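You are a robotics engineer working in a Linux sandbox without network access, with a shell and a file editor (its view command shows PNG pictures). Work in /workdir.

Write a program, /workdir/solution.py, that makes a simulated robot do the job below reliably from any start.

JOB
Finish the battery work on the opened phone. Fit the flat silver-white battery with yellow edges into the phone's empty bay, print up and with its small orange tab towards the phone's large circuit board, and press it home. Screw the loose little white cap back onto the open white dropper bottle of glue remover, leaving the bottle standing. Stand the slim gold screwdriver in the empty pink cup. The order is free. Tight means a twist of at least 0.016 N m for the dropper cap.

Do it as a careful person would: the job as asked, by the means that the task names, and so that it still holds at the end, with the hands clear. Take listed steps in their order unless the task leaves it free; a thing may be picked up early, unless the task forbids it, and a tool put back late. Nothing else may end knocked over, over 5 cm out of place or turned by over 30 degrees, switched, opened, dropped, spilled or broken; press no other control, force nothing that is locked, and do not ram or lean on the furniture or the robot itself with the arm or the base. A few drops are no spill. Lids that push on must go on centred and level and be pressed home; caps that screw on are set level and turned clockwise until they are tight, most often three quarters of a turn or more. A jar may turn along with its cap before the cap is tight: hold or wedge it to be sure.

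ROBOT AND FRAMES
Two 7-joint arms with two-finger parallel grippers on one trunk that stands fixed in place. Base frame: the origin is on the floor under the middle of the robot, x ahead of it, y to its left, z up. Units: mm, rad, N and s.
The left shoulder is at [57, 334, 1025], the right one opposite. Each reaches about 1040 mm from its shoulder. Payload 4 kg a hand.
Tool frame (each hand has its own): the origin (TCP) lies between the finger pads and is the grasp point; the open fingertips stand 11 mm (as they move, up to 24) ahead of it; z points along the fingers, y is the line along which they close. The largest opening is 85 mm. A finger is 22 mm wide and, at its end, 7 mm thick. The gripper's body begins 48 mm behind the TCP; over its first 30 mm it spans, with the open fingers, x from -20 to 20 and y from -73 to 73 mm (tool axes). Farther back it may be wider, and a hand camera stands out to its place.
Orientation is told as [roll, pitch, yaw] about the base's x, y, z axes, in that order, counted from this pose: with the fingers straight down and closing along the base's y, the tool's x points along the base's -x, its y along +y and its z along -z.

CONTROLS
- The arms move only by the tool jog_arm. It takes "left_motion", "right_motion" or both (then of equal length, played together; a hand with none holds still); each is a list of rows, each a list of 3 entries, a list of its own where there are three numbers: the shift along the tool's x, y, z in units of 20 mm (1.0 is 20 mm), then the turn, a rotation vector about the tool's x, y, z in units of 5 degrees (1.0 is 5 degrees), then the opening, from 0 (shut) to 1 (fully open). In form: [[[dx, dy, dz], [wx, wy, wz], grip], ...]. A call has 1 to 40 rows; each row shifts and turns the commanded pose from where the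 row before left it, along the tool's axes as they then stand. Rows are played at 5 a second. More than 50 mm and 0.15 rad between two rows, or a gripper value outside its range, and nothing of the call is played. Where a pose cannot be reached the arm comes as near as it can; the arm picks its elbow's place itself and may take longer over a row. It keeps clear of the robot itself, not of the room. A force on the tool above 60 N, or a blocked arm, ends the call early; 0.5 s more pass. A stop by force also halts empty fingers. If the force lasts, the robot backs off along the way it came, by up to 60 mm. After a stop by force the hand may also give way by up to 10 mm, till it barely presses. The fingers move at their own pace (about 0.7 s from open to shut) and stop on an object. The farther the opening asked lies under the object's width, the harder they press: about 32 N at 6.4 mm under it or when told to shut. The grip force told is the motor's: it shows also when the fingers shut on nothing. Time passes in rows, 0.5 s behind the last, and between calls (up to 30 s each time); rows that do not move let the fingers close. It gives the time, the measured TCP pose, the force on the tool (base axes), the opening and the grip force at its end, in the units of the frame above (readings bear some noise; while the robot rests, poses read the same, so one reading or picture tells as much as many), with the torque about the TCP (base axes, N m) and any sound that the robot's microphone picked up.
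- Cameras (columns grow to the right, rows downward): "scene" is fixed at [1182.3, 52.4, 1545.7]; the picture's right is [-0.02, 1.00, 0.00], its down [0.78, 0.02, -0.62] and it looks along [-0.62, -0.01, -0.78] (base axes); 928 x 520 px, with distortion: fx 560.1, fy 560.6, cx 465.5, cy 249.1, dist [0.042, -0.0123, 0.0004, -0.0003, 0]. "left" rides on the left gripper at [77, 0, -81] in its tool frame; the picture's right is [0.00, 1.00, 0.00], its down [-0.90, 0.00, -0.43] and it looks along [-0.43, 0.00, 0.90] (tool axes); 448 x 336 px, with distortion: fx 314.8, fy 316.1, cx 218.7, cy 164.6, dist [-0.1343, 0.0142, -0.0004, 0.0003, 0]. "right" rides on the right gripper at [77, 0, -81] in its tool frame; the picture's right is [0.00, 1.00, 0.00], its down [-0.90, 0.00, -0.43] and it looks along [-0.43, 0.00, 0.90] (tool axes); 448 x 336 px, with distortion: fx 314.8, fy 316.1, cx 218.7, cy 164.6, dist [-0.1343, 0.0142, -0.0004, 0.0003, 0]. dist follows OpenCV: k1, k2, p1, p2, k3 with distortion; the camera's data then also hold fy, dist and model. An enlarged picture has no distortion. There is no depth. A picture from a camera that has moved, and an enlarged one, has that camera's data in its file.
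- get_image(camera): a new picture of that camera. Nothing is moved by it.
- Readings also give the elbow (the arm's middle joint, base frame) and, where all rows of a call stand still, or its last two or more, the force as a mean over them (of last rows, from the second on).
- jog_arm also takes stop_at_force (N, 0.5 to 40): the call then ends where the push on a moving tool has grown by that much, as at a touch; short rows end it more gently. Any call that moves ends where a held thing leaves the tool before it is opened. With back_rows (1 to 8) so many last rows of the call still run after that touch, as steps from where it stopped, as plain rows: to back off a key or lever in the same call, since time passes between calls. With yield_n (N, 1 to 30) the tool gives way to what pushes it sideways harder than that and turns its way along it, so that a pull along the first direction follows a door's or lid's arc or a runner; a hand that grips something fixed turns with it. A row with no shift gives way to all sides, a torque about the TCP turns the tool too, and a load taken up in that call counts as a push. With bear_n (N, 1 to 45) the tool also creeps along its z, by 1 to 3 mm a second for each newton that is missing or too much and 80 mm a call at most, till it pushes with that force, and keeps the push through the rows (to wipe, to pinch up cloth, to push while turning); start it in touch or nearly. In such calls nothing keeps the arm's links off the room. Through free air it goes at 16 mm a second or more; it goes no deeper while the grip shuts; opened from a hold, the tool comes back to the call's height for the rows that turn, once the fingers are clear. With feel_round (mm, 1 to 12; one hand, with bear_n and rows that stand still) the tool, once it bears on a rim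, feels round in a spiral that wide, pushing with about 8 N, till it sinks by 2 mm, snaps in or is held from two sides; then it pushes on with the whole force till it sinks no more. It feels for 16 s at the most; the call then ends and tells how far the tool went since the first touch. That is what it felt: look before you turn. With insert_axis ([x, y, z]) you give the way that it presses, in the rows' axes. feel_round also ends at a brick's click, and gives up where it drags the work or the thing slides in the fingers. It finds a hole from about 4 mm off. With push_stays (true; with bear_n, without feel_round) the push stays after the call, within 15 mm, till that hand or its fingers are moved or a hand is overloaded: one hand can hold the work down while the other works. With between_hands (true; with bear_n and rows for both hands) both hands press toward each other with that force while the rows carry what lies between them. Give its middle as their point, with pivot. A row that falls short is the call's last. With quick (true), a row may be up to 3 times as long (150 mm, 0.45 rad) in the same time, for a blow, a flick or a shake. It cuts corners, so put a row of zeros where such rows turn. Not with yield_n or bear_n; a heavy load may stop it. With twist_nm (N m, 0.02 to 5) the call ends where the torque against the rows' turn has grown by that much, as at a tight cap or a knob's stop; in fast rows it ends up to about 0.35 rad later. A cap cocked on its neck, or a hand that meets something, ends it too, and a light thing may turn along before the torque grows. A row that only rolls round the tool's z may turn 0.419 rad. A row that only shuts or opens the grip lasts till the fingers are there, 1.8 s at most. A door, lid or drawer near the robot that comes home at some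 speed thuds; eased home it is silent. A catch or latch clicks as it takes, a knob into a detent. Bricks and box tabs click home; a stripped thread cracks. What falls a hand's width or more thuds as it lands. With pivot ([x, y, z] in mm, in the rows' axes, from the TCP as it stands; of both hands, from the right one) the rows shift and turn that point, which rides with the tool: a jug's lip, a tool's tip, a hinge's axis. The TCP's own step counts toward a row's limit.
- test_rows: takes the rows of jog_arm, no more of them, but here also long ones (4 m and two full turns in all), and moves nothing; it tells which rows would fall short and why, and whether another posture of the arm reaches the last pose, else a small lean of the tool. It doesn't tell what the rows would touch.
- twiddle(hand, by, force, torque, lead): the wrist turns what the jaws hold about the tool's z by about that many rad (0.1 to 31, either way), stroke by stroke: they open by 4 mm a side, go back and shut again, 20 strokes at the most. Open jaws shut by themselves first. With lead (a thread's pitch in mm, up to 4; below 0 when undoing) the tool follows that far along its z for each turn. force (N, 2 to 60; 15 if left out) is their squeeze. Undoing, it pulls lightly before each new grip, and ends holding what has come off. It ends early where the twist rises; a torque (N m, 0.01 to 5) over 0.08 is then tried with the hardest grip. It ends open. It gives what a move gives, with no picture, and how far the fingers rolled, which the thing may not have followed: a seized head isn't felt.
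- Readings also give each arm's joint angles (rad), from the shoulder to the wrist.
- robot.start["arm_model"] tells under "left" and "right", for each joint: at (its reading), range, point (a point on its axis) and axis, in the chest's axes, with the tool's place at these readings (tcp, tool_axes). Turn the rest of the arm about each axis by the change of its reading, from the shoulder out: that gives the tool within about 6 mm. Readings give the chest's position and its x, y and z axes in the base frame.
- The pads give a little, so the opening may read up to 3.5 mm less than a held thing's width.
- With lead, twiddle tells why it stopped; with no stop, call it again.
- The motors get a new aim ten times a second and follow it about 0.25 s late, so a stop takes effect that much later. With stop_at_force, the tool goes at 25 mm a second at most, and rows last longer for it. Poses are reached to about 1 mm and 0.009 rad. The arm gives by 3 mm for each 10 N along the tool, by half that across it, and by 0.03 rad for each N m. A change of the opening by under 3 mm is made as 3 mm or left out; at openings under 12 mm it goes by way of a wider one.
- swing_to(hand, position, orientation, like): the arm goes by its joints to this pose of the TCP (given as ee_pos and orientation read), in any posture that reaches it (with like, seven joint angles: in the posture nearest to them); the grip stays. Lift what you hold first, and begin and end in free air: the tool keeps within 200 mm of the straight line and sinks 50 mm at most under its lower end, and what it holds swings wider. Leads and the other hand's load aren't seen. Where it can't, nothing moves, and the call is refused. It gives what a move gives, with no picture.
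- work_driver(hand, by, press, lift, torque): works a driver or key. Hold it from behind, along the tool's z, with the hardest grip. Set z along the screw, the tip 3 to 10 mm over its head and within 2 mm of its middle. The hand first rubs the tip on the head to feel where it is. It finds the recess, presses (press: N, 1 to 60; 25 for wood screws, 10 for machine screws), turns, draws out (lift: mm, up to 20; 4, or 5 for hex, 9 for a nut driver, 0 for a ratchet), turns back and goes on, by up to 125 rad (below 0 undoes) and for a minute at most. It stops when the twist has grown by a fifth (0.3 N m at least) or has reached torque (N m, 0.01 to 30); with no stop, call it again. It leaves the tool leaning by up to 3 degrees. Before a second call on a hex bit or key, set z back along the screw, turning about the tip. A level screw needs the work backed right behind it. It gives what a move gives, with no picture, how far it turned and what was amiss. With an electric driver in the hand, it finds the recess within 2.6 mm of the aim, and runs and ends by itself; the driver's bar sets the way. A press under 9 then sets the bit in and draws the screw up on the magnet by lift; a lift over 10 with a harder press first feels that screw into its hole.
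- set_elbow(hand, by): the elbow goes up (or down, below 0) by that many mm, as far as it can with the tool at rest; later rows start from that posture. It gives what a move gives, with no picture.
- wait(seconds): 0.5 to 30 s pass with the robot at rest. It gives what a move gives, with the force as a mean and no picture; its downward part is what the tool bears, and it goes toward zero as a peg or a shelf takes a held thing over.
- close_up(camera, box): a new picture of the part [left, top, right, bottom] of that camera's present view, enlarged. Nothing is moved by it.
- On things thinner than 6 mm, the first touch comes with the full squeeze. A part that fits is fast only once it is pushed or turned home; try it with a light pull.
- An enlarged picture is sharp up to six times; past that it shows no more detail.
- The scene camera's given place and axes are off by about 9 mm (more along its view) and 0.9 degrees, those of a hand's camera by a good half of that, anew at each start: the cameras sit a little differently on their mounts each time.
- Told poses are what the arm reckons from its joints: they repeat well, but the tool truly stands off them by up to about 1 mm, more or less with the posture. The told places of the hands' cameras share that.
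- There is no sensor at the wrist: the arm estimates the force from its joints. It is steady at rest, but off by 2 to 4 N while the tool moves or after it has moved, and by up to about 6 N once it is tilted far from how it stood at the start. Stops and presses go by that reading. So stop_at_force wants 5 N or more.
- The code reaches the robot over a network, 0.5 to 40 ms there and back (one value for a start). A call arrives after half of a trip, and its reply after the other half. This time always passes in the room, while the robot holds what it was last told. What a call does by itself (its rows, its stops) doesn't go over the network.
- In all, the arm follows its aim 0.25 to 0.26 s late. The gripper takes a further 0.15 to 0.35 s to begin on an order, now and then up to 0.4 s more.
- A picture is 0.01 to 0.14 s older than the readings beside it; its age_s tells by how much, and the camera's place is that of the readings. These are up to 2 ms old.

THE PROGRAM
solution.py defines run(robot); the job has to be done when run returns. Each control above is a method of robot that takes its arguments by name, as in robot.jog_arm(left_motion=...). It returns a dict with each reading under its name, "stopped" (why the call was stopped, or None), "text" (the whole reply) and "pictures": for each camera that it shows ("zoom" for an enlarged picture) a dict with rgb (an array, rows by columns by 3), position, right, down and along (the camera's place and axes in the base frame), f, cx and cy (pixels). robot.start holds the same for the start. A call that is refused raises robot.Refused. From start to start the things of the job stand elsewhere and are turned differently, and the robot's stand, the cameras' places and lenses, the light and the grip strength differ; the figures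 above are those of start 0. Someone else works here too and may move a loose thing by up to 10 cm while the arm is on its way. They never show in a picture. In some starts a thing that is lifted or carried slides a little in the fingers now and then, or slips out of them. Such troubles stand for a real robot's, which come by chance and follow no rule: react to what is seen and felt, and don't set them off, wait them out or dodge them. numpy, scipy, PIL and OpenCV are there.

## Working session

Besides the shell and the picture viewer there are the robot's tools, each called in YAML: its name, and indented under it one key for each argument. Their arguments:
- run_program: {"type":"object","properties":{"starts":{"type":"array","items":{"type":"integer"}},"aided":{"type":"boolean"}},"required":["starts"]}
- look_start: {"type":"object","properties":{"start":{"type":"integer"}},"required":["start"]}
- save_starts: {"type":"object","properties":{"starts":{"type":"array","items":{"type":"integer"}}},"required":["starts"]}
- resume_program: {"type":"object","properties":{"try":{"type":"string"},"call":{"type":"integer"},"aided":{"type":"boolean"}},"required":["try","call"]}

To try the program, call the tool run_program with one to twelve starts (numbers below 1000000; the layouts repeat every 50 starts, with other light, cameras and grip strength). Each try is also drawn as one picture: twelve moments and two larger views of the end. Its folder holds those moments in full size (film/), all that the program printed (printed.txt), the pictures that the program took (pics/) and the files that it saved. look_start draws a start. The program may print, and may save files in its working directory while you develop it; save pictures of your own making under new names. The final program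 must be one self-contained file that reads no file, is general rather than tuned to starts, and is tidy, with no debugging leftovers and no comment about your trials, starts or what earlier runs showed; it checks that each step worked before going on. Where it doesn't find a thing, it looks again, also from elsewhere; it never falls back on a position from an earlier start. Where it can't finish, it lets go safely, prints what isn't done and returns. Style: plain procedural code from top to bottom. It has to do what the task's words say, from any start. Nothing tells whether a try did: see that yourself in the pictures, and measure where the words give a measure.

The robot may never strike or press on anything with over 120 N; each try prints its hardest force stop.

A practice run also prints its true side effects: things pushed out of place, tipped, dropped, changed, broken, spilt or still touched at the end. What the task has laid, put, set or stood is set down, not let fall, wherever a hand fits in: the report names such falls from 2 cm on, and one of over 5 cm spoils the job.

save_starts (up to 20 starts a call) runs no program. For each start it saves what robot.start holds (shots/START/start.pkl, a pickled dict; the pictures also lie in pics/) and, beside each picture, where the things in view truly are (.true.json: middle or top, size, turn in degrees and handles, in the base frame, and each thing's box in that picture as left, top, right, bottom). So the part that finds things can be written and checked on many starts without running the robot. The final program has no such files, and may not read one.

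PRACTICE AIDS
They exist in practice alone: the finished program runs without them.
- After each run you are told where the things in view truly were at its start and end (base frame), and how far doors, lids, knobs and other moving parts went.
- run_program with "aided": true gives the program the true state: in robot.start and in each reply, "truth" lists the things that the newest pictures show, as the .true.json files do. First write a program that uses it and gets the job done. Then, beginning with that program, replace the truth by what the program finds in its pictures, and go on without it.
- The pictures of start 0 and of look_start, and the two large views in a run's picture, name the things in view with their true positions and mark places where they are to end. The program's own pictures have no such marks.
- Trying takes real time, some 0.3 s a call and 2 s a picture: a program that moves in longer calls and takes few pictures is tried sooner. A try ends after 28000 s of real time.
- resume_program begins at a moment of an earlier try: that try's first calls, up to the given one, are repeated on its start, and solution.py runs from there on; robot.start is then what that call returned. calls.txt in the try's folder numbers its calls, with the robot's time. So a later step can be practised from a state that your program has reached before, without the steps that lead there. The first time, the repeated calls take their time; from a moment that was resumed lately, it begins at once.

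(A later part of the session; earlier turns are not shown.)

View /workdir/tmp/m1.png

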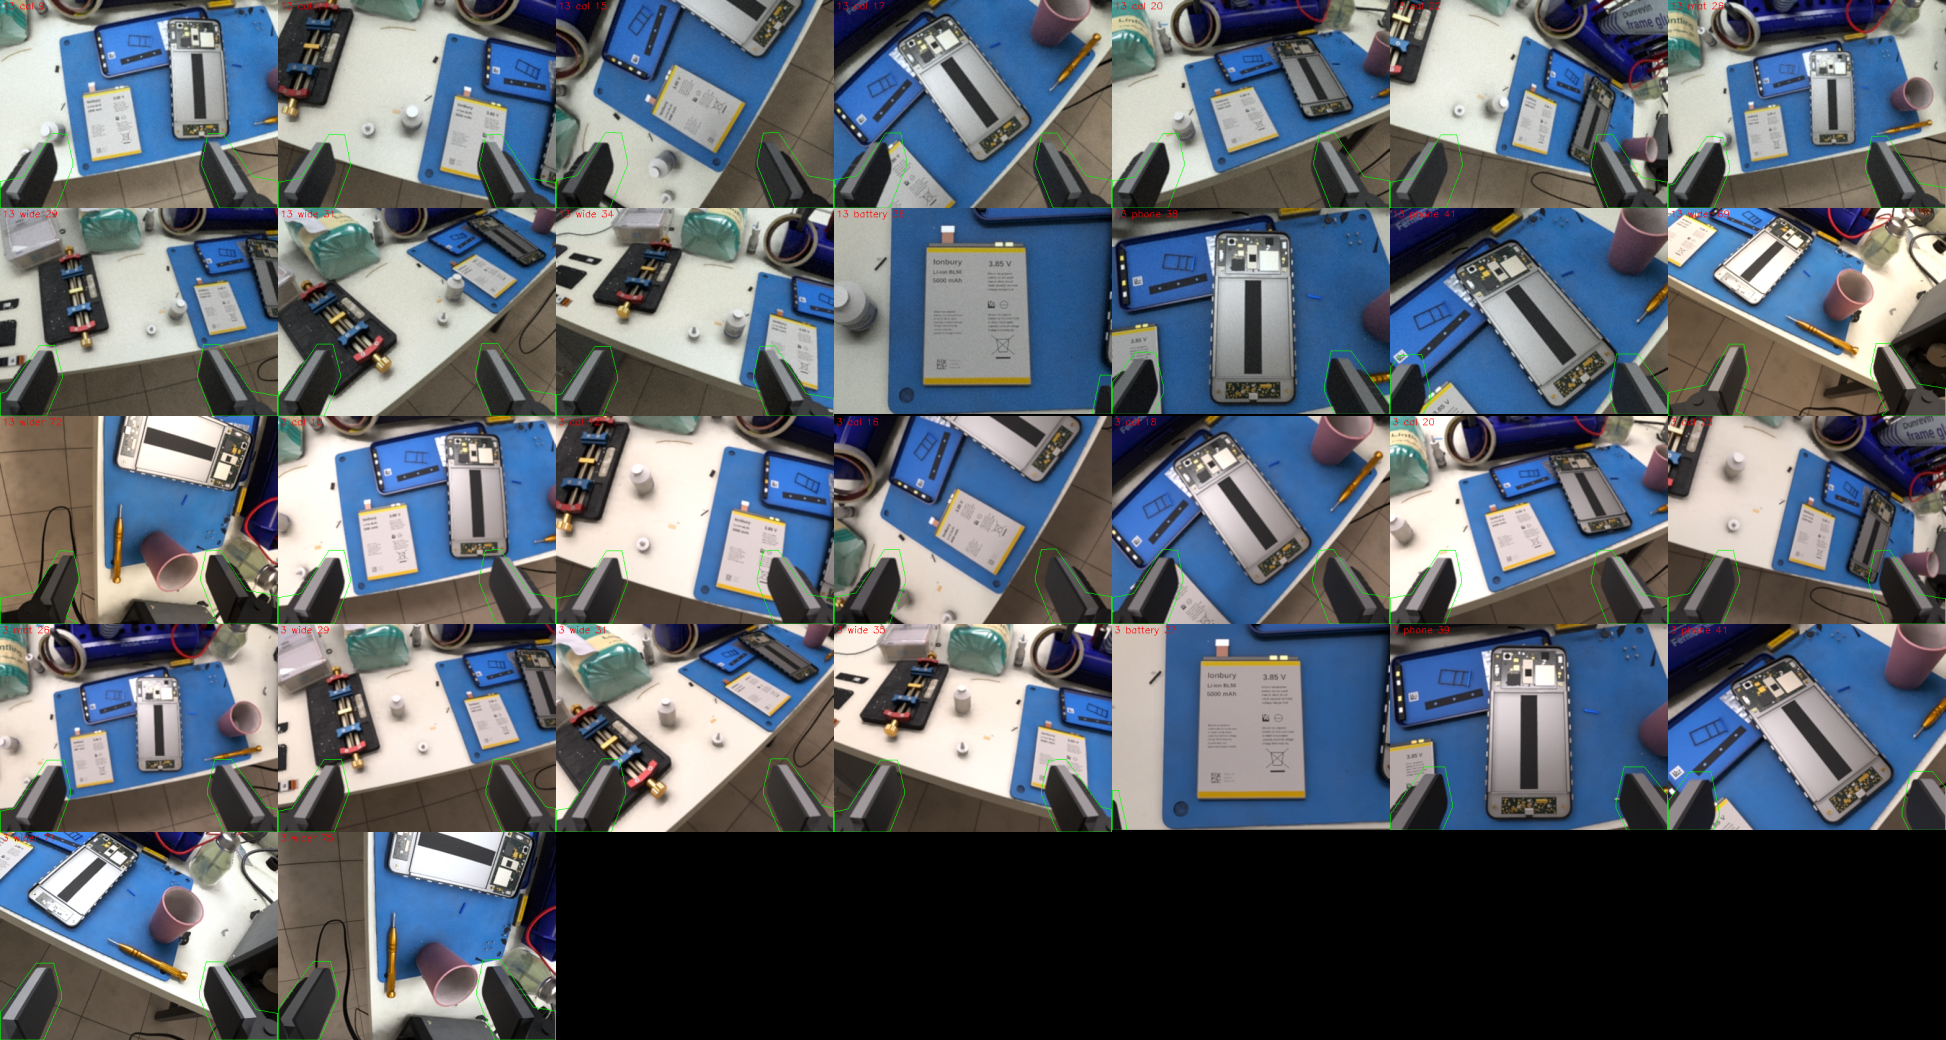

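```bash
cd /workdir && cat tmp/e9.py; echo -----; cat runs/011_start1/printed.txt | cut -c1-220 | head -70; ls runs/011_start1
```

```text
def calib(robot, o):
    h = 'left'; pics = []
    for T, hd, tl, rl, d in [((830, 40), -10, 35, 0, 260), ((830, 150), 15, 45, 0, 220), ((820, 70), -20, 25, 45, 190), ((830, -40), -45, 40, 0, 220), ((830, 60), -20, 70, 0, 200), ((830, 100), -20, 45, -45, 300)]:
        view(robot, h, np.array([*T, 765]) + o, lean(hd, tl, rl), d, still=2, tag='')
        pics.append(snap(robot, h, tag='cal'))
    MOUNT[h] = calibrate(pics, np.array([830, 40]) + o[:2], verbose=2)[0]
def run(robot):
    note(robot.start); h = 'left'
    o = np.array(truth(robot, 'opened phone')['centre']) - [851, -37, 772]
    swing(robot, h, [600, 200, 1000], lean(-10, 25))
    calib(robot, o)
    ph, Rp = np.array([835.5, -34.6, 769.5]) + o, zrot(-9) @ rot([0, -0.066, 0])
    pics = []
    for hd, tl in [(-45, 60), (10, 50), (-9, 42)]:
        view(robot, h, ph, lean(hd, tl), 175, still=2, tag='')
        pics.append(look(robot, h, ph, 110, 'phone'))
        fit_edges(pics[-1:], strip_model, lightness, ph, Rp, [5, 5, 5, .02, .1, .1], [3, 1.5, 0.7, 0.5], verbose=True)
    ph, Rp, _ = fit_edges(pics, strip_model, lightness, ph, Rp, [5, 5, 5, .02, .1, .1], [3, 1.5, 0.7, 0.5], verbose=True)
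    ba, Rb = np.array([810, 85, 767.]) + o, np.eye(3)
    pics = []
    for hd, tl in [(-35, 60), (0, 38)]:
        view(robot, h, ba, lean(hd, tl), 175, still=2, tag='')
        pics.append(look(robot, h, ba, 110, 'bat'))
        fit_edges(pics[-1:], bands_model, not_yellow, ba, Rb, [5, 5, 5, .1, .1, .1], [3, 1.5, 0.7, 0.5], verbose=True)
    ba, Rb, _ = fit_edges(pics, bands_model, not_yellow, ba, Rb, [5, 5, 5, .01, .01, .1], [3, 1.5, 0.7, 0.5], verbose=True)
    R = lean(math.degrees(math.atan2(Rb[1, 0], Rb[0, 0])), 38)
    go(robot, h, ba + [0, 0, 20] - corner(R, 76), R, 76, still=2)
    go(robot, h, ba + [0, 0, -12] - corner(R, 76), step=1, stop_at_force=5)
    floor = (pose(h)[0] + corner(pose(h)[1], S['last']['left_gripper_width']))[2]
    print('mat', floor, 'battery top', ba[2])
    g = np.array([ba[0], ba[1], floor + 1.0]) - corner(R, 62.5)
    settle(robot, h, g, R)
    go(robot, h, grip=52, still=4)
    p, Rm = pose(h)
    q = look(robot, h, ba + [15, 0, 0], 80, 'held')
    b1, R1, _ = fit_edges([q], bands_model, not_yellow, ba, Rb, [3, 3, 1, .01, .05, .1], [3, 1.5, 0.7, 0.5], verbose=True)
    print('in hand', Rm.T @ (b1 - p), np.degrees(Rot.from_matrix(Rm.T @ R1).as_euler('xyz')))
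    hb, hR = Rm.T @ (b1 - p), Rm.T @ R1
    go(robot, h, g + [0, 0, 22], still=2)
    Rt = Rp @ hR.T
    seat = ph + Rp @ [0.55, 0, 4.0]
    go(robot, h, seat + Rp[:, 2] * 14 - Rt @ hb, Rt, still=2)
    p, Rm = pose(h)
    q = look(robot, h, seat + [15, 0, 14], 80, 'held')
    b1, R1, _ = fit_edges([q], bands_model, not_yellow, p + Rm @ hb, Rm @ hR, [3, 3, 0.3, .01, .05, .1], [3, 1.5, 0.7, 0.5], verbose=True)
    print('in hand', Rm.T @ (b1 - p), np.degrees(Rot.from_matrix(Rm.T @ R1).as_euler('xyz')))
    settle(robot, h, seat + Rp[:, 2] * 5 - Rt @ hb)
    go(robot, h, cmd(h)[0] - Rp[:, 2] * 10, step=0.7, stop_at_force=5)
    print('battery rel seat', Rp.T @ (pose(h)[0] + pose(h)[1] @ hb - seat))
    look(robot, h, seat + [15, 0, 0], 80, 'held')
    zs(robot, 'scene', robot.start['pictures']['scene'], seat, 78, 's')
    go(robot, h, grip=72, still=3)
    view(robot, h, ph, lean(-9, 42), 175, still=2, tag='')
    q = look(robot, h, ph, 110, 'held')
    b1, R1, _ = fit_edges([q], bands_model, not_yellow, seat, Rp, [5, 5, 5, .1, .1, .1], [3, 1.5, 0.7, 0.5], verbose=True)
    print('battery rel seat', Rp.T @ (b1 - seat), np.degrees(rotvec(Rp.T @ R1)), truth(robot, 'phone battery', S['last']))
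    zs(robot, 'scene', robot.start['pictures']['scene'], seat, 78, 's')
    R = lean(-9, 42)
    go(robot, h, seat + [0, 0, 10] - corner(R, 0), R, 0, still=2)
    go(robot, h, cmd(h)[0] - [0, 0, 16], step=1, stop_at_force=5)
    print('touch', (pose(h)[0] + corner(pose(h)[1], 0) - seat))
    for i in range(10):
        r = go(robot, h, cmd(h)[0] - [1.3, -0.2, 4], step=2, still=2)
        print('   ', (pose(h)[0] + corner(pose(h)[1], 0) - seat), [l for l in r['text'].split('\n') if 'sound' in l or 'click' in l])
        if r['left_ft_force'][2] > 42: break
    go(robot, h, seat + [0, 0, 10] - corner(R, 0), step=5)
    view(robot, h, ph, lean(-9, 42), 175, still=2, tag='', grip=85)
    q = look(robot, h, ph, 110, 'held')
    b1, R1, _ = fit_edges([q], bands_model, not_yellow, seat, Rp, [5, 5, 5, .1, .1, .1], [3, 1.5, 0.7, 0.5], verbose=True)
    print('battery rel seat', Rp.T @ (b1 - seat), np.degrees(rotvec(Rp.T @ R1)), truth(robot, 'phone battery', S['last']))
    zs(robot, 'scene', robot.start['pictures']['scene'], seat, 78, 's')
    dump()
-----
swing [600.  200.4 999.9] e [ 0.   0.4 -0.1] [-0.1  0.  -0.2]  F [-0.2, -0.2, -1.6] T [0.0, -0.14, -0.02] w 85.2 0.1 q6 0.679 t 7.9 
tracks 72 obs [72. 37. 50. 44. 44. 53.] inl [60 34 41 36 33 49] med 0.1
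rot deg [-0.41  0.15  0.38] t [ 2.86  1.04 -9.53] sd [0.09 0.06 0.12] [0.41 0.48 0.67]
[[-0.01  0.    0.   -0.03 -0.04 -0.04]
 [ 0.    0.01  0.    0.13 -0.12 -0.01]
 [ 0.    0.01 -0.01 -0.02 -0.04 -0.1 ]
 [ 0.01 -0.   -0.01  0.07  0.    0.04]
 [ 0.   -0.01  0.01 -0.    0.24  0.08]
 [-0.01 -0.    0.   -0.14 -0.04  0.04]]
  fit [836.67 -37.31 764.36] [ 0.37 -3.48 -9.12] in 0.83 of 90 med 0.009
  fit [836.81 -35.14 764.06] [-0.06 -3.56 -9.02] in 0.83 of 90 med 0.01
  fit [835.83 -35.67 763.69] [ 0.03 -3.72 -9.04] in 0.83 of 90 med 0.009
  fit [835.67 -35.55 768.28] [ 1.43 -2.96 -9.31] in 0.81 of 270 med 0.111
  fit [809.13  84.34 767.45] [ 0.1   0.05 -0.08] in 1.0 of 80 med 0.014
  fit [809.32  84.17 768.4 ] [0.09 1.14 0.06] in 1.0 of 80 med 0.033
  fit [809.27  84.33 767.43] [ 0.   -0.1  -0.02] in 1.0 of 160 med 0.034
go [828.3  86.8 803.7] e [19.3  2.5 -1.9] [-0.4 -1.5 -7.8]  F [0.2, 0.9, -1.6] T [0.02, -0.22, -0.08] w 76.4 0.0 q6 -0.501 t 38.7 
go [829.4  86.  780.9] e [20.4  1.7  7.3] [-0.3 -1.5 -7.8] stopped in row 27 (left hand): the force on the tool changed by as much as was asked; the commanded pose now l F [-0.2, 1.2, 1.3] T [0.03, -0.11, -0.12] w 76.4 0
mat 762.8721012996976 battery top 767.4334567352145
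settle 7 [806.3  84.4 785.2] e [-0.3  0.1  0. ] [ 0.   0.  -0.3]  F [-0.1, 1.9, -0.1] T [-0.22, -0.01, -0.2] w 76.4 0.1 q6 -0.569 t 53.3 
go [806.3  84.4 785.2] e [ 0.2  0.4 -0.1] [ 0.   0.  -0.3]  F [-0.1, 1.7, -0.2] T [-0.21, 0.01, -0.2] w 62.8 40.0 q6 -0.569 t 55.4 
  fit [809.42  83.47 767.76] [ 0.   -1.44 -0.02] in 1.0 of 40 med 0.059
in hand [-8.26757867  0.91159411 15.66533445] [-179.76373502  -36.54423628   -0.37888752]
go [806.7  84.6 807.3] e [0.1 0.3 0.1] [ 0.   0.  -0.4]  F [-0.2, 1.5, -2.2] T [-0.12, -0.17, -0.13] w 62.8 40.1 q6 -0.602 t 56.6 
go [829.1 -22.5 802.8] e [-2.7 12.4 -0.8] [-0.3  0.2  0.7] stopped in row 5 (left hand): the held thing left the tool; the commanded pose is now the measured one F [-0.9, 1.4, 0.2] T [-0.09, -0.17, -0.14] w 50.0 0.1 q6 -
  fit [832.82 -23.65 785.44] [ 1.17 -2.82 -9.12] in 0.02 of 40 med 0.003
in hand [-8.00792177  0.91260283 15.85679903] [179.87933877 -36.49243823   0.22288208]
settle 7 [834.1 -34.1 799. ] e [1.8 0.6 4.3] [ 0.6 -2.3  0.5]  F [-2.6, 4.0, 24.6] T [0.58, -0.46, -0.01] w 54.4 5.5 q6 -0.679 t 67.0 
go [835.6 -32.1 799.4] e [ 8.9  0.4 40.4] [ 1.1 -2.5  0.7] stopped in row 11 (left hand): the force on the tool changed by as much as was asked; the commanded pose now l F [-1.0, 1.1, 2.6] T [-0.06, -0.07, -0.15] w 52.4 
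battery rel seat [3.76934338 3.70126044 9.60418573]
go [836.5 -30.6 797.1] e [ 0.9  1.5 -2.3] [-0.1  0.   0. ]  F [1.1, 1.1, -1.1] T [-0.08, 0.0, -0.11] w 72.4 0.0 q6 -0.682 t 71.6 
  fit [836.13 -34.74 772.48] [ 1.5  -3.11 -8.53] in 0.05 of 80 med 0.006
battery rel seat [-0.01364481  0.98213265  0.15602135] [ 0.10777884 -0.12168429  0.77541223] {'name': 'phone battery', 'centre': [837.0, 18.0, 775.0], 'size': [63.0, 100.0, 4.0], 'yaw': -98.0, 'tilt': 9, 'foot_top_z': [7
go [829.1 -33.  805.4] e [ 1.   1.4 -2.3] [-0.3  0.4  0. ]  F [-1.6, 1.3, 0.7] T [-0.07, -0.22, -0.04] w 0.0 33.9 q6 -0.634 t 75.1 
go [828.7 -32.9 795.3] e [0.6 1.5 3.6] [-0.4  0.1  0.1] stopped in row 16 (left hand): the force on the tool changed by as much as was asked; the commanded pose now l F [-0.5, 1.7, 1.0] T [-0.07, -0.09, -0.14] w 0.0 33.1
touch [ 0.62267158  1.37703014 -2.37165598]
go [827.9 -32.6 794.9] e [0.5 0.1 3.6] [-0.1 -0.3  0. ]  F [0.9, 1.2, 4.2] T [-0.06, -0.1, -0.16] w 0.0 31.7 q6 -0.604 t 80.7 
    [-0.05652451  1.62645363 -2.73074   ] []
go [827.8 -32.7 794.8] e [ 1.7 -0.2  7.5] [-0.1 -0.5  0.1]  F [-0.9, 2.0, 8.0] T [-0.05, -0.08, -0.14] w 0.0 31.8 q6 -0.6 t 82.2 
    [-0.0489196   1.55956083 -2.79826125] []
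go [827.6 -32.7 794.6] e [ 2.8 -0.4 11.3] [-0.3 -0.8  0.1]  F [-0.6, 1.5, 11.3] T [0.01, -0.08, -0.11] w 0.0 32.1 q6 -0.592 t 83.8 
    [-0.13572556  1.4618299  -2.95574704] []
go [827.1 -32.9 794.7] e [ 3.6 -0.8 15.4] [-0.3 -1.1  0.1]  F [-0.6, 2.1, 14.1] T [-0.02, -0.14, -0.14] w 0.0 31.7 q6 -0.585 t 85.3 
    [-0.51087237  1.24365018 -2.81345897] []
go [826.9 -33.  794.6] e [ 4.7 -1.1 19.3] [-0.5 -1.3  0.1]  F [0.3, 2.0, 15.9] T [-0.05, -0.21, -0.14] w 0.0 31.8 q6 -0.578 t 86.9 
    [-0.59208239  1.08611247 -2.87001207] []
go [826.6 -32.8 794.2] e [ 5.7 -1.1 22.9] [-0.6 -1.7  0.1]  F [0.8, 1.9, 19.1] T [-0.05, -0.3, -0.14] w 0.0 32.0 q6 -0.569 t 88.4 
    [-0.74691091  1.23392945 -3.21708693] []
go [826.4 -33.  794.1] e [ 6.8 -1.5 26.8] [-0.6 -1.8  0.2]  F [-1.4, 2.8, 22.9] T [-0.02, -0.28, -0.14] w 0.0 32.0 q6 -0.565 t 89.9 
    [-0.86900484  1.04074792 -3.29058466] []
go [826.1 -33.1 794. ] e [ 7.8 -1.8 30.7] [-0.7 -2.2  0.2]  F [-1.2, 3.1, 26.0] T [-0.02, -0.28, -0.14] w 0.0 31.6 q6 -0.559 t 91.5 
    [-0.99530064  0.91634136 -3.32786829] []
go [825.7 -33.5 794.3] e [ 8.7 -2.4 35. ] [-0.7 -2.6  0.2] stopped in row 5 (left hand): the arm was blocked; the commanded pose is now the measured one F [-0.7, 2.4, 1.3] T [-0.05, -0.2, -0.19] w 0.0 32.5 q6 -0.552 t 93
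    [-1.22203544  0.49199647 -2.96392559] []
go [826.  -33.6 794.3] e [ 1.6 -0.3  4. ] [-0.1 -0.1 -0. ]  F [-2.3, 3.0, 4.7] T [-0.04, -0.24, -0.18] w 0.0 31.5 q6 -0.548 t 95.0 {'stops so far': 1}
    [-0.88014741  0.33142686 -2.94442555] []
go [828.8 -34.4 806.4] e [ 0.7  0.  -1.3] [-0.1  0.2  0.1]  F [-0.3, 1.4, -2.1] T [-0.02, -0.33, -0.18] w 0.0 33.7 q6 -0.572 t 96.4 {'stops so far': 1}
  fit [835.95 -36.02 772.24] [ 1.39 -2.97 -9.27] in 0.05 of 80 med 0.016
battery rel seat [-7.71027921e-05 -3.22297809e-01 -5.48596629e-02] [-0.03849857 -0.00626284  0.03646568] {'name': 'phone battery', 'centre': [837.0, 17.0, 775.0], 'size': [63.0, 100.0, 4.0], 'yaw': -97.0, 'tilt': 8, 'foo
calls.txt
film
film.png
log.pkl
pics
printed.txt
solution.py
```

```bash
cd /workdir && cat tmp/e8.py; echo -----; cat tmp/e7.py; echo ----; cat runs/009_start1/printed.txt | cut -c1-260 | tail -40
```

```text
def run(robot):
    note(robot.wait(seconds=0.5))
    h = 'left'; S[h] = 24 / 85
    bot = np.array([867.7, 222.0, 759.5])
    def place(hd):
        R = lean(hd, 35); fw = unit([R[0, 2], R[1, 2], 0])
        return bot + [0, 0, 39.5] - 0.5 * fw - corner(R, 13), R
    snap(robot, 'left')
    p, R = place(22)
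    settle(robot, h, p, R)
    for tw in [0.03, 0.06, 0.12]:
        turn_about(robot, h, bot, -5, 3)
        turn_about(robot, h, bot, -35, 14, twist_nm=tw); tr('free twist %.2f' % tw); print(S['last']['left_orientation'])
        go(robot, h, p, R, tag='', step=5, turn=0.05)
    go(robot, h, grip=8, still=3, tag=''); tr('gripped')
    turn_about(robot, h, bot, -5, 3)
    r = go(robot, h, still=12, bear_n=14, insert_axis=list(cmd(h)[1].T @ [0, 0, -1.0]), push_stays=True); tr('bear')
    print(r['text'][-500:])
    note(robot.wait(seconds=1)); tr('wait')
    for tw in [0.03, 0.06]:
        p0, R0_ = cmd(h)
        w = R0_.T @ [0, 0, -math.radians(2.5)]
        r = note(robot.jog_arm(left_motion=[[[0, 0, 0], list(np.degrees(w) / 5), S[h]]] * 8, pivot=list(R0_.T @ (bot + [0, 0, 43] - p)), bear_n=14, insert_axis=list(R0_.T @ [0, 0, -1.0]), push_stays=True, twist_nm=tw))
        CMD[h] = pose(h); tr('twist %.2f' % tw); print(S['last']['left_orientation'], pose(h)[0])
    for d in [(0, -1), (0, 1), (-1, 0), (1, 0)]:
        R0_ = cmd(h)[1]
        r = note(robot.jog_arm(left_motion=[[list(R0_.T @ [d[0] / 20, d[1] / 20, 0]), [0, 0, 0], S[h]]] * 16 + [[[0, 0, 0], [0, 0, 0], S[h]]] * 2, bear_n=14, insert_axis=list(R0_.T @ [0, 0, -1.0]), push_stays=True))
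        tr('slide %s' % (d,)); print(pose(h)[0])
    CMD[h] = pose(h)
    go(robot, h, cmd(h)[0] + [0, 0, 8], still=2, tag=''); tr('up'); print(pose(h)[0])
-----
def run(robot):
    note(robot.wait(seconds=0.5))
    h = 'left'; S[h] = 24 / 85
    bot = np.array([867.7, 222.0, 759.5])
    def place(hd):
        R = lean(hd, 35); fw = unit([R[0, 2], R[1, 2], 0])
        return bot + [0, 0, 39.5] - 0.5 * fw - corner(R, 13), R
    snap(robot, 'left')
    for N in [4, 7, 10, 14, 20, 28, 40]:
        p, R = place(22)
        settle(robot, h, p, R)
        go(robot, h, grip=8, still=3, tag=''); tr('gripped')
        go(robot, h, cmd(h)[0] - [0, 0, N / 1.5], still=3, step=2, tag=''); tr('pressed %d' % N)
        for k in range(2):
            turn_about(robot, h, bot, -20, 6); tr('  turned')
        go(robot, h, cmd(h)[0] + [0, 0, N / 1.5], still=1, step=2, tag='')
        go(robot, h, grip=24, still=2, tag='')
        b = [t for t in S['last']['truth'] if t['name'] == 'glue remover bottle'][0]['centre']
        bot = np.array([b[0] - 0.2, b[1] - 1.0, 759.5])
        turn_about(robot, h, bot, 40, 8)
    go(robot, h, cmd(h)[0] + [0, 0, 60], tag='')
----
settle 3 [862.5 219.9 825.1] e [-0.1 -0.  -0.3] [ 0.2 -0.   0.1]  F [-0.9, -0.2, -1.7] T [0.01, -0.43, -0.05] w 24.0 0.1 q6 0.675 t 123.9 
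gripped [([868.0, 222.0, 779.0], -128.0, 0), ([868.0, 222.0, 809.0], 122.0, 0)] z 825.0 F [-0.8, -0.2, -1.6] T [0.0, -0.43, -0.05]  
pressed 4 [([869.0, 222.0, 779.0], -128.0, 0), ([869.0, 222.0, 809.0], 122.0, 0)] z 825.0 F [-1.6, 0.0, 1.0] T [0.01, -0.44, -0.04]  
  turned [([868.0, 222.0, 779.0], -148.0, 0), ([868.0, 222.0, 809.0], 102.0, 0)] z 824.7 F [0.6, -0.1, 1.6] T [0.04, -0.21, 0.19]  
  turned [([868.0, 222.0, 779.0], -168.0, 0), ([868.0, 222.0, 809.0], 82.0, 0)] z 824.9 F [-0.6, 0.0, 2.5] T [0.14, -0.24, 0.14]  
settle 2 [862.5 219.1 825.5] e [-0.2  0.2  0.1] [ 0.  -0.1 -0.1]  F [0.2, 1.8, -2.4] T [0.04, -0.19, -0.04] w 24.0 0.0 q6 0.67 t 138.4 
gripped [([868.0, 222.0, 779.0], -168.0, 1), ([869.0, 221.0, 809.0], 82.0, 1)] z 825.5 F [0.3, 1.8, -2.4] T [0.04, -0.18, -0.04]  
pressed 7 [([869.0, 221.0, 779.0], -168.0, 0), ([869.0, 221.0, 809.0], 82.0, 1)] z 825.4 F [-0.7, 2.7, 2.7] T [0.04, -0.17, -0.05]  
  turned [([870.0, 220.0, 779.0], 173.0, 0), ([870.0, 220.0, 809.0], 62.0, 1)] z 825.3 F [-1.2, 1.1, 2.5] T [-0.08, -0.38, 0.0]  
  turned [([871.0, 220.0, 779.0], 154.0, 0), ([871.0, 220.0, 809.0], 42.0, 1)] z 825.3 F [0.2, 1.3, 2.8] T [0.0, -0.11, -0.11]  
settle 7 [864.  218.6 825. ] e [ 0.3  0.7 -0.4] [ 0.2 -0.2  0.1]  F [-0.5, 1.0, -0.5] T [-0.1, -0.22, -0.03] w 24.0 0.1 q6 0.679 t 159.2 
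gripped [([869.0, 221.0, 779.0], 154.0, 0), ([869.0, 221.0, 809.0], 43.0, 0)] z 824.8 F [-0.4, 1.0, -0.3] T [-0.1, -0.21, -0.02]  
pressed 10 [([870.0, 220.0, 779.0], 154.0, 0), ([870.0, 220.0, 809.0], 43.0, 0)] z 824.8 F [-1.6, 2.5, 6.6] T [-0.15, -0.19, -0.09]  
  turned [([872.0, 220.0, 779.0], 143.0, 0), ([872.0, 220.0, 809.0], 23.0, 1)] z 824.9 F [1.8, -0.6, 4.5] T [0.04, -0.19, 0.02]  
  turned [([873.0, 220.0, 779.0], 125.0, 0), ([873.0, 220.0, 809.0], 3.0, 0)] z 824.8 F [-2.2, 0.1, 4.5] T [0.19, -0.42, 0.07]  
settle 4 [864.4 216.8 825.2] e [-0.3 -0.1 -0.2] [ 0.1 -0.3  0.2]  F [0.0, 2.0, -2.8] T [-0.16, -0.23, -0.17] w 24.4 0.1 q6 0.675 t 176.5 
gripped [([871.0, 220.0, 779.0], 124.0, 1), ([871.0, 219.0, 809.0], 3.0, 1)] z 825.0 F [0.0, 1.9, -2.7] T [-0.15, -0.24, -0.17]  
pressed 14 [([872.0, 220.0, 779.0], 124.0, 1), ([872.0, 219.0, 809.0], 3.0, 1)] z 824.9 F [-2.1, 2.0, 6.4] T [-0.08, -0.26, -0.15]  
  turned [([875.0, 218.0, 779.0], 105.0, 0), ([874.0, 218.0, 809.0], -17.0, 1)] z 824.9 F [0.2, 1.0, 5.7] T [-0.14, -0.3, 0.0]  
  turned [([874.0, 218.0, 779.0], 85.0, 0), ([874.0, 217.0, 809.0], -37.0, 1)] z 824.6 F [0.7, -1.3, 3.4] T [0.12, -0.36, 0.13]  
settle 7 [865.6 216.3 825.2] e [-0.1  0.4 -0.2] [ 0.2 -0.1  0.2]  F [-0.4, 2.0, -2.2] T [-0.02, -0.26, -0.11] w 24.4 0.0 q6 0.689 t 197.9 
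gripped [([871.0, 219.0, 779.0], 84.0, 1), ([872.0, 218.0, 809.0], -37.0, 1)] z 825.2 F [-0.5, 2.0, -2.2] T [-0.01, -0.27, -0.12]  
pressed 20 [([873.0, 219.0, 779.0], 84.0, 0), ([874.0, 218.0, 809.0], -37.0, 1)] z 824.8 F [-2.4, 3.8, 11.1] T [-0.13, -0.23, -0.11]  
  turned [([877.0, 218.0, 779.0], 65.0, 0), ([877.0, 218.0, 809.0], -57.0, 1)] z 824.7 F [0.6, 0.9, 9.4] T [-0.04, -0.4, 0.02]  
  turned [([877.0, 217.0, 779.0], 45.0, 0), ([877.0, 217.0, 809.0], -77.0, 1)] z 824.5 F [-0.9, -0.6, 11.9] T [0.11, -0.14, 0.06]  
settle 7 [867.2 216.4 826.2] e [-0.5  0.5  0.8] [ 0.1 -0.2  0.1]  F [1.1, 0.8, -1.8] T [0.04, -0.1, -0.03] w 24.4 0.0 q6 0.686 t 220.2 
gripped [([873.0, 219.0, 779.0], 44.0, 1), ([873.0, 219.0, 809.0], -77.0, 1)] z 826.2 F [1.2, 0.8, -1.8] T [0.03, -0.09, -0.03]  
pressed 28 [([876.0, 218.0, 779.0], 43.0, 2), ([877.0, 218.0, 809.0], -79.0, 2)] z 826.0 F [-5.2, 2.7, 17.1] T [-0.01, -0.26, -0.11]  
  turned [([879.0, 219.0, 779.0], 24.0, 0), ([879.0, 218.0, 809.0], -99.0, 1)] z 825.2 F [-1.6, 1.6, 13.3] T [0.04, -0.52, 0.1]  
  turned [([880.0, 218.0, 779.0], 4.0, 0), ([880.0, 218.0, 809.0], -119.0, 1)] z 825.4 F [-0.6, -0.6, 14.4] T [0.07, -0.36, 0.11]  
settle 4 [868.6 216.2 825.5] e [-0.1  0.3  0.1] [0.2 0.1 0.5]  F [0.4, -0.9, -0.6] T [0.19, -0.17, 0.24] w 24.0 0.0 q6 0.707 t 240.4 
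gripped [([875.0, 219.0, 779.0], 2.0, 1), ([875.0, 219.0, 809.0], -119.0, 1)] z 824.5 F [0.5, -0.4, -0.4] T [0.16, -0.15, 0.2]  
pressed 40 [([879.0, 218.0, 779.0], 1.0, 0), ([879.0, 218.0, 809.0], -120.0, 0)] z 821.2 F [-4.0, 1.5, 21.1] T [0.12, -0.14, 0.18]  
  turned [([882.0, 217.0, 779.0], -17.0, 0), ([882.0, 217.0, 809.0], -139.0, 0)] z 820.4 F [-2.4, -0.2, 19.3] T [0.13, -0.43, 0.15]  
  turned [([882.0, 217.0, 779.0], -37.0, 0), ([882.0, 217.0, 809.0], -159.0, 0)] z 820.6 F [-0.7, -0.5, 17.9] T [-0.01, -0.32, 0.04]  
```

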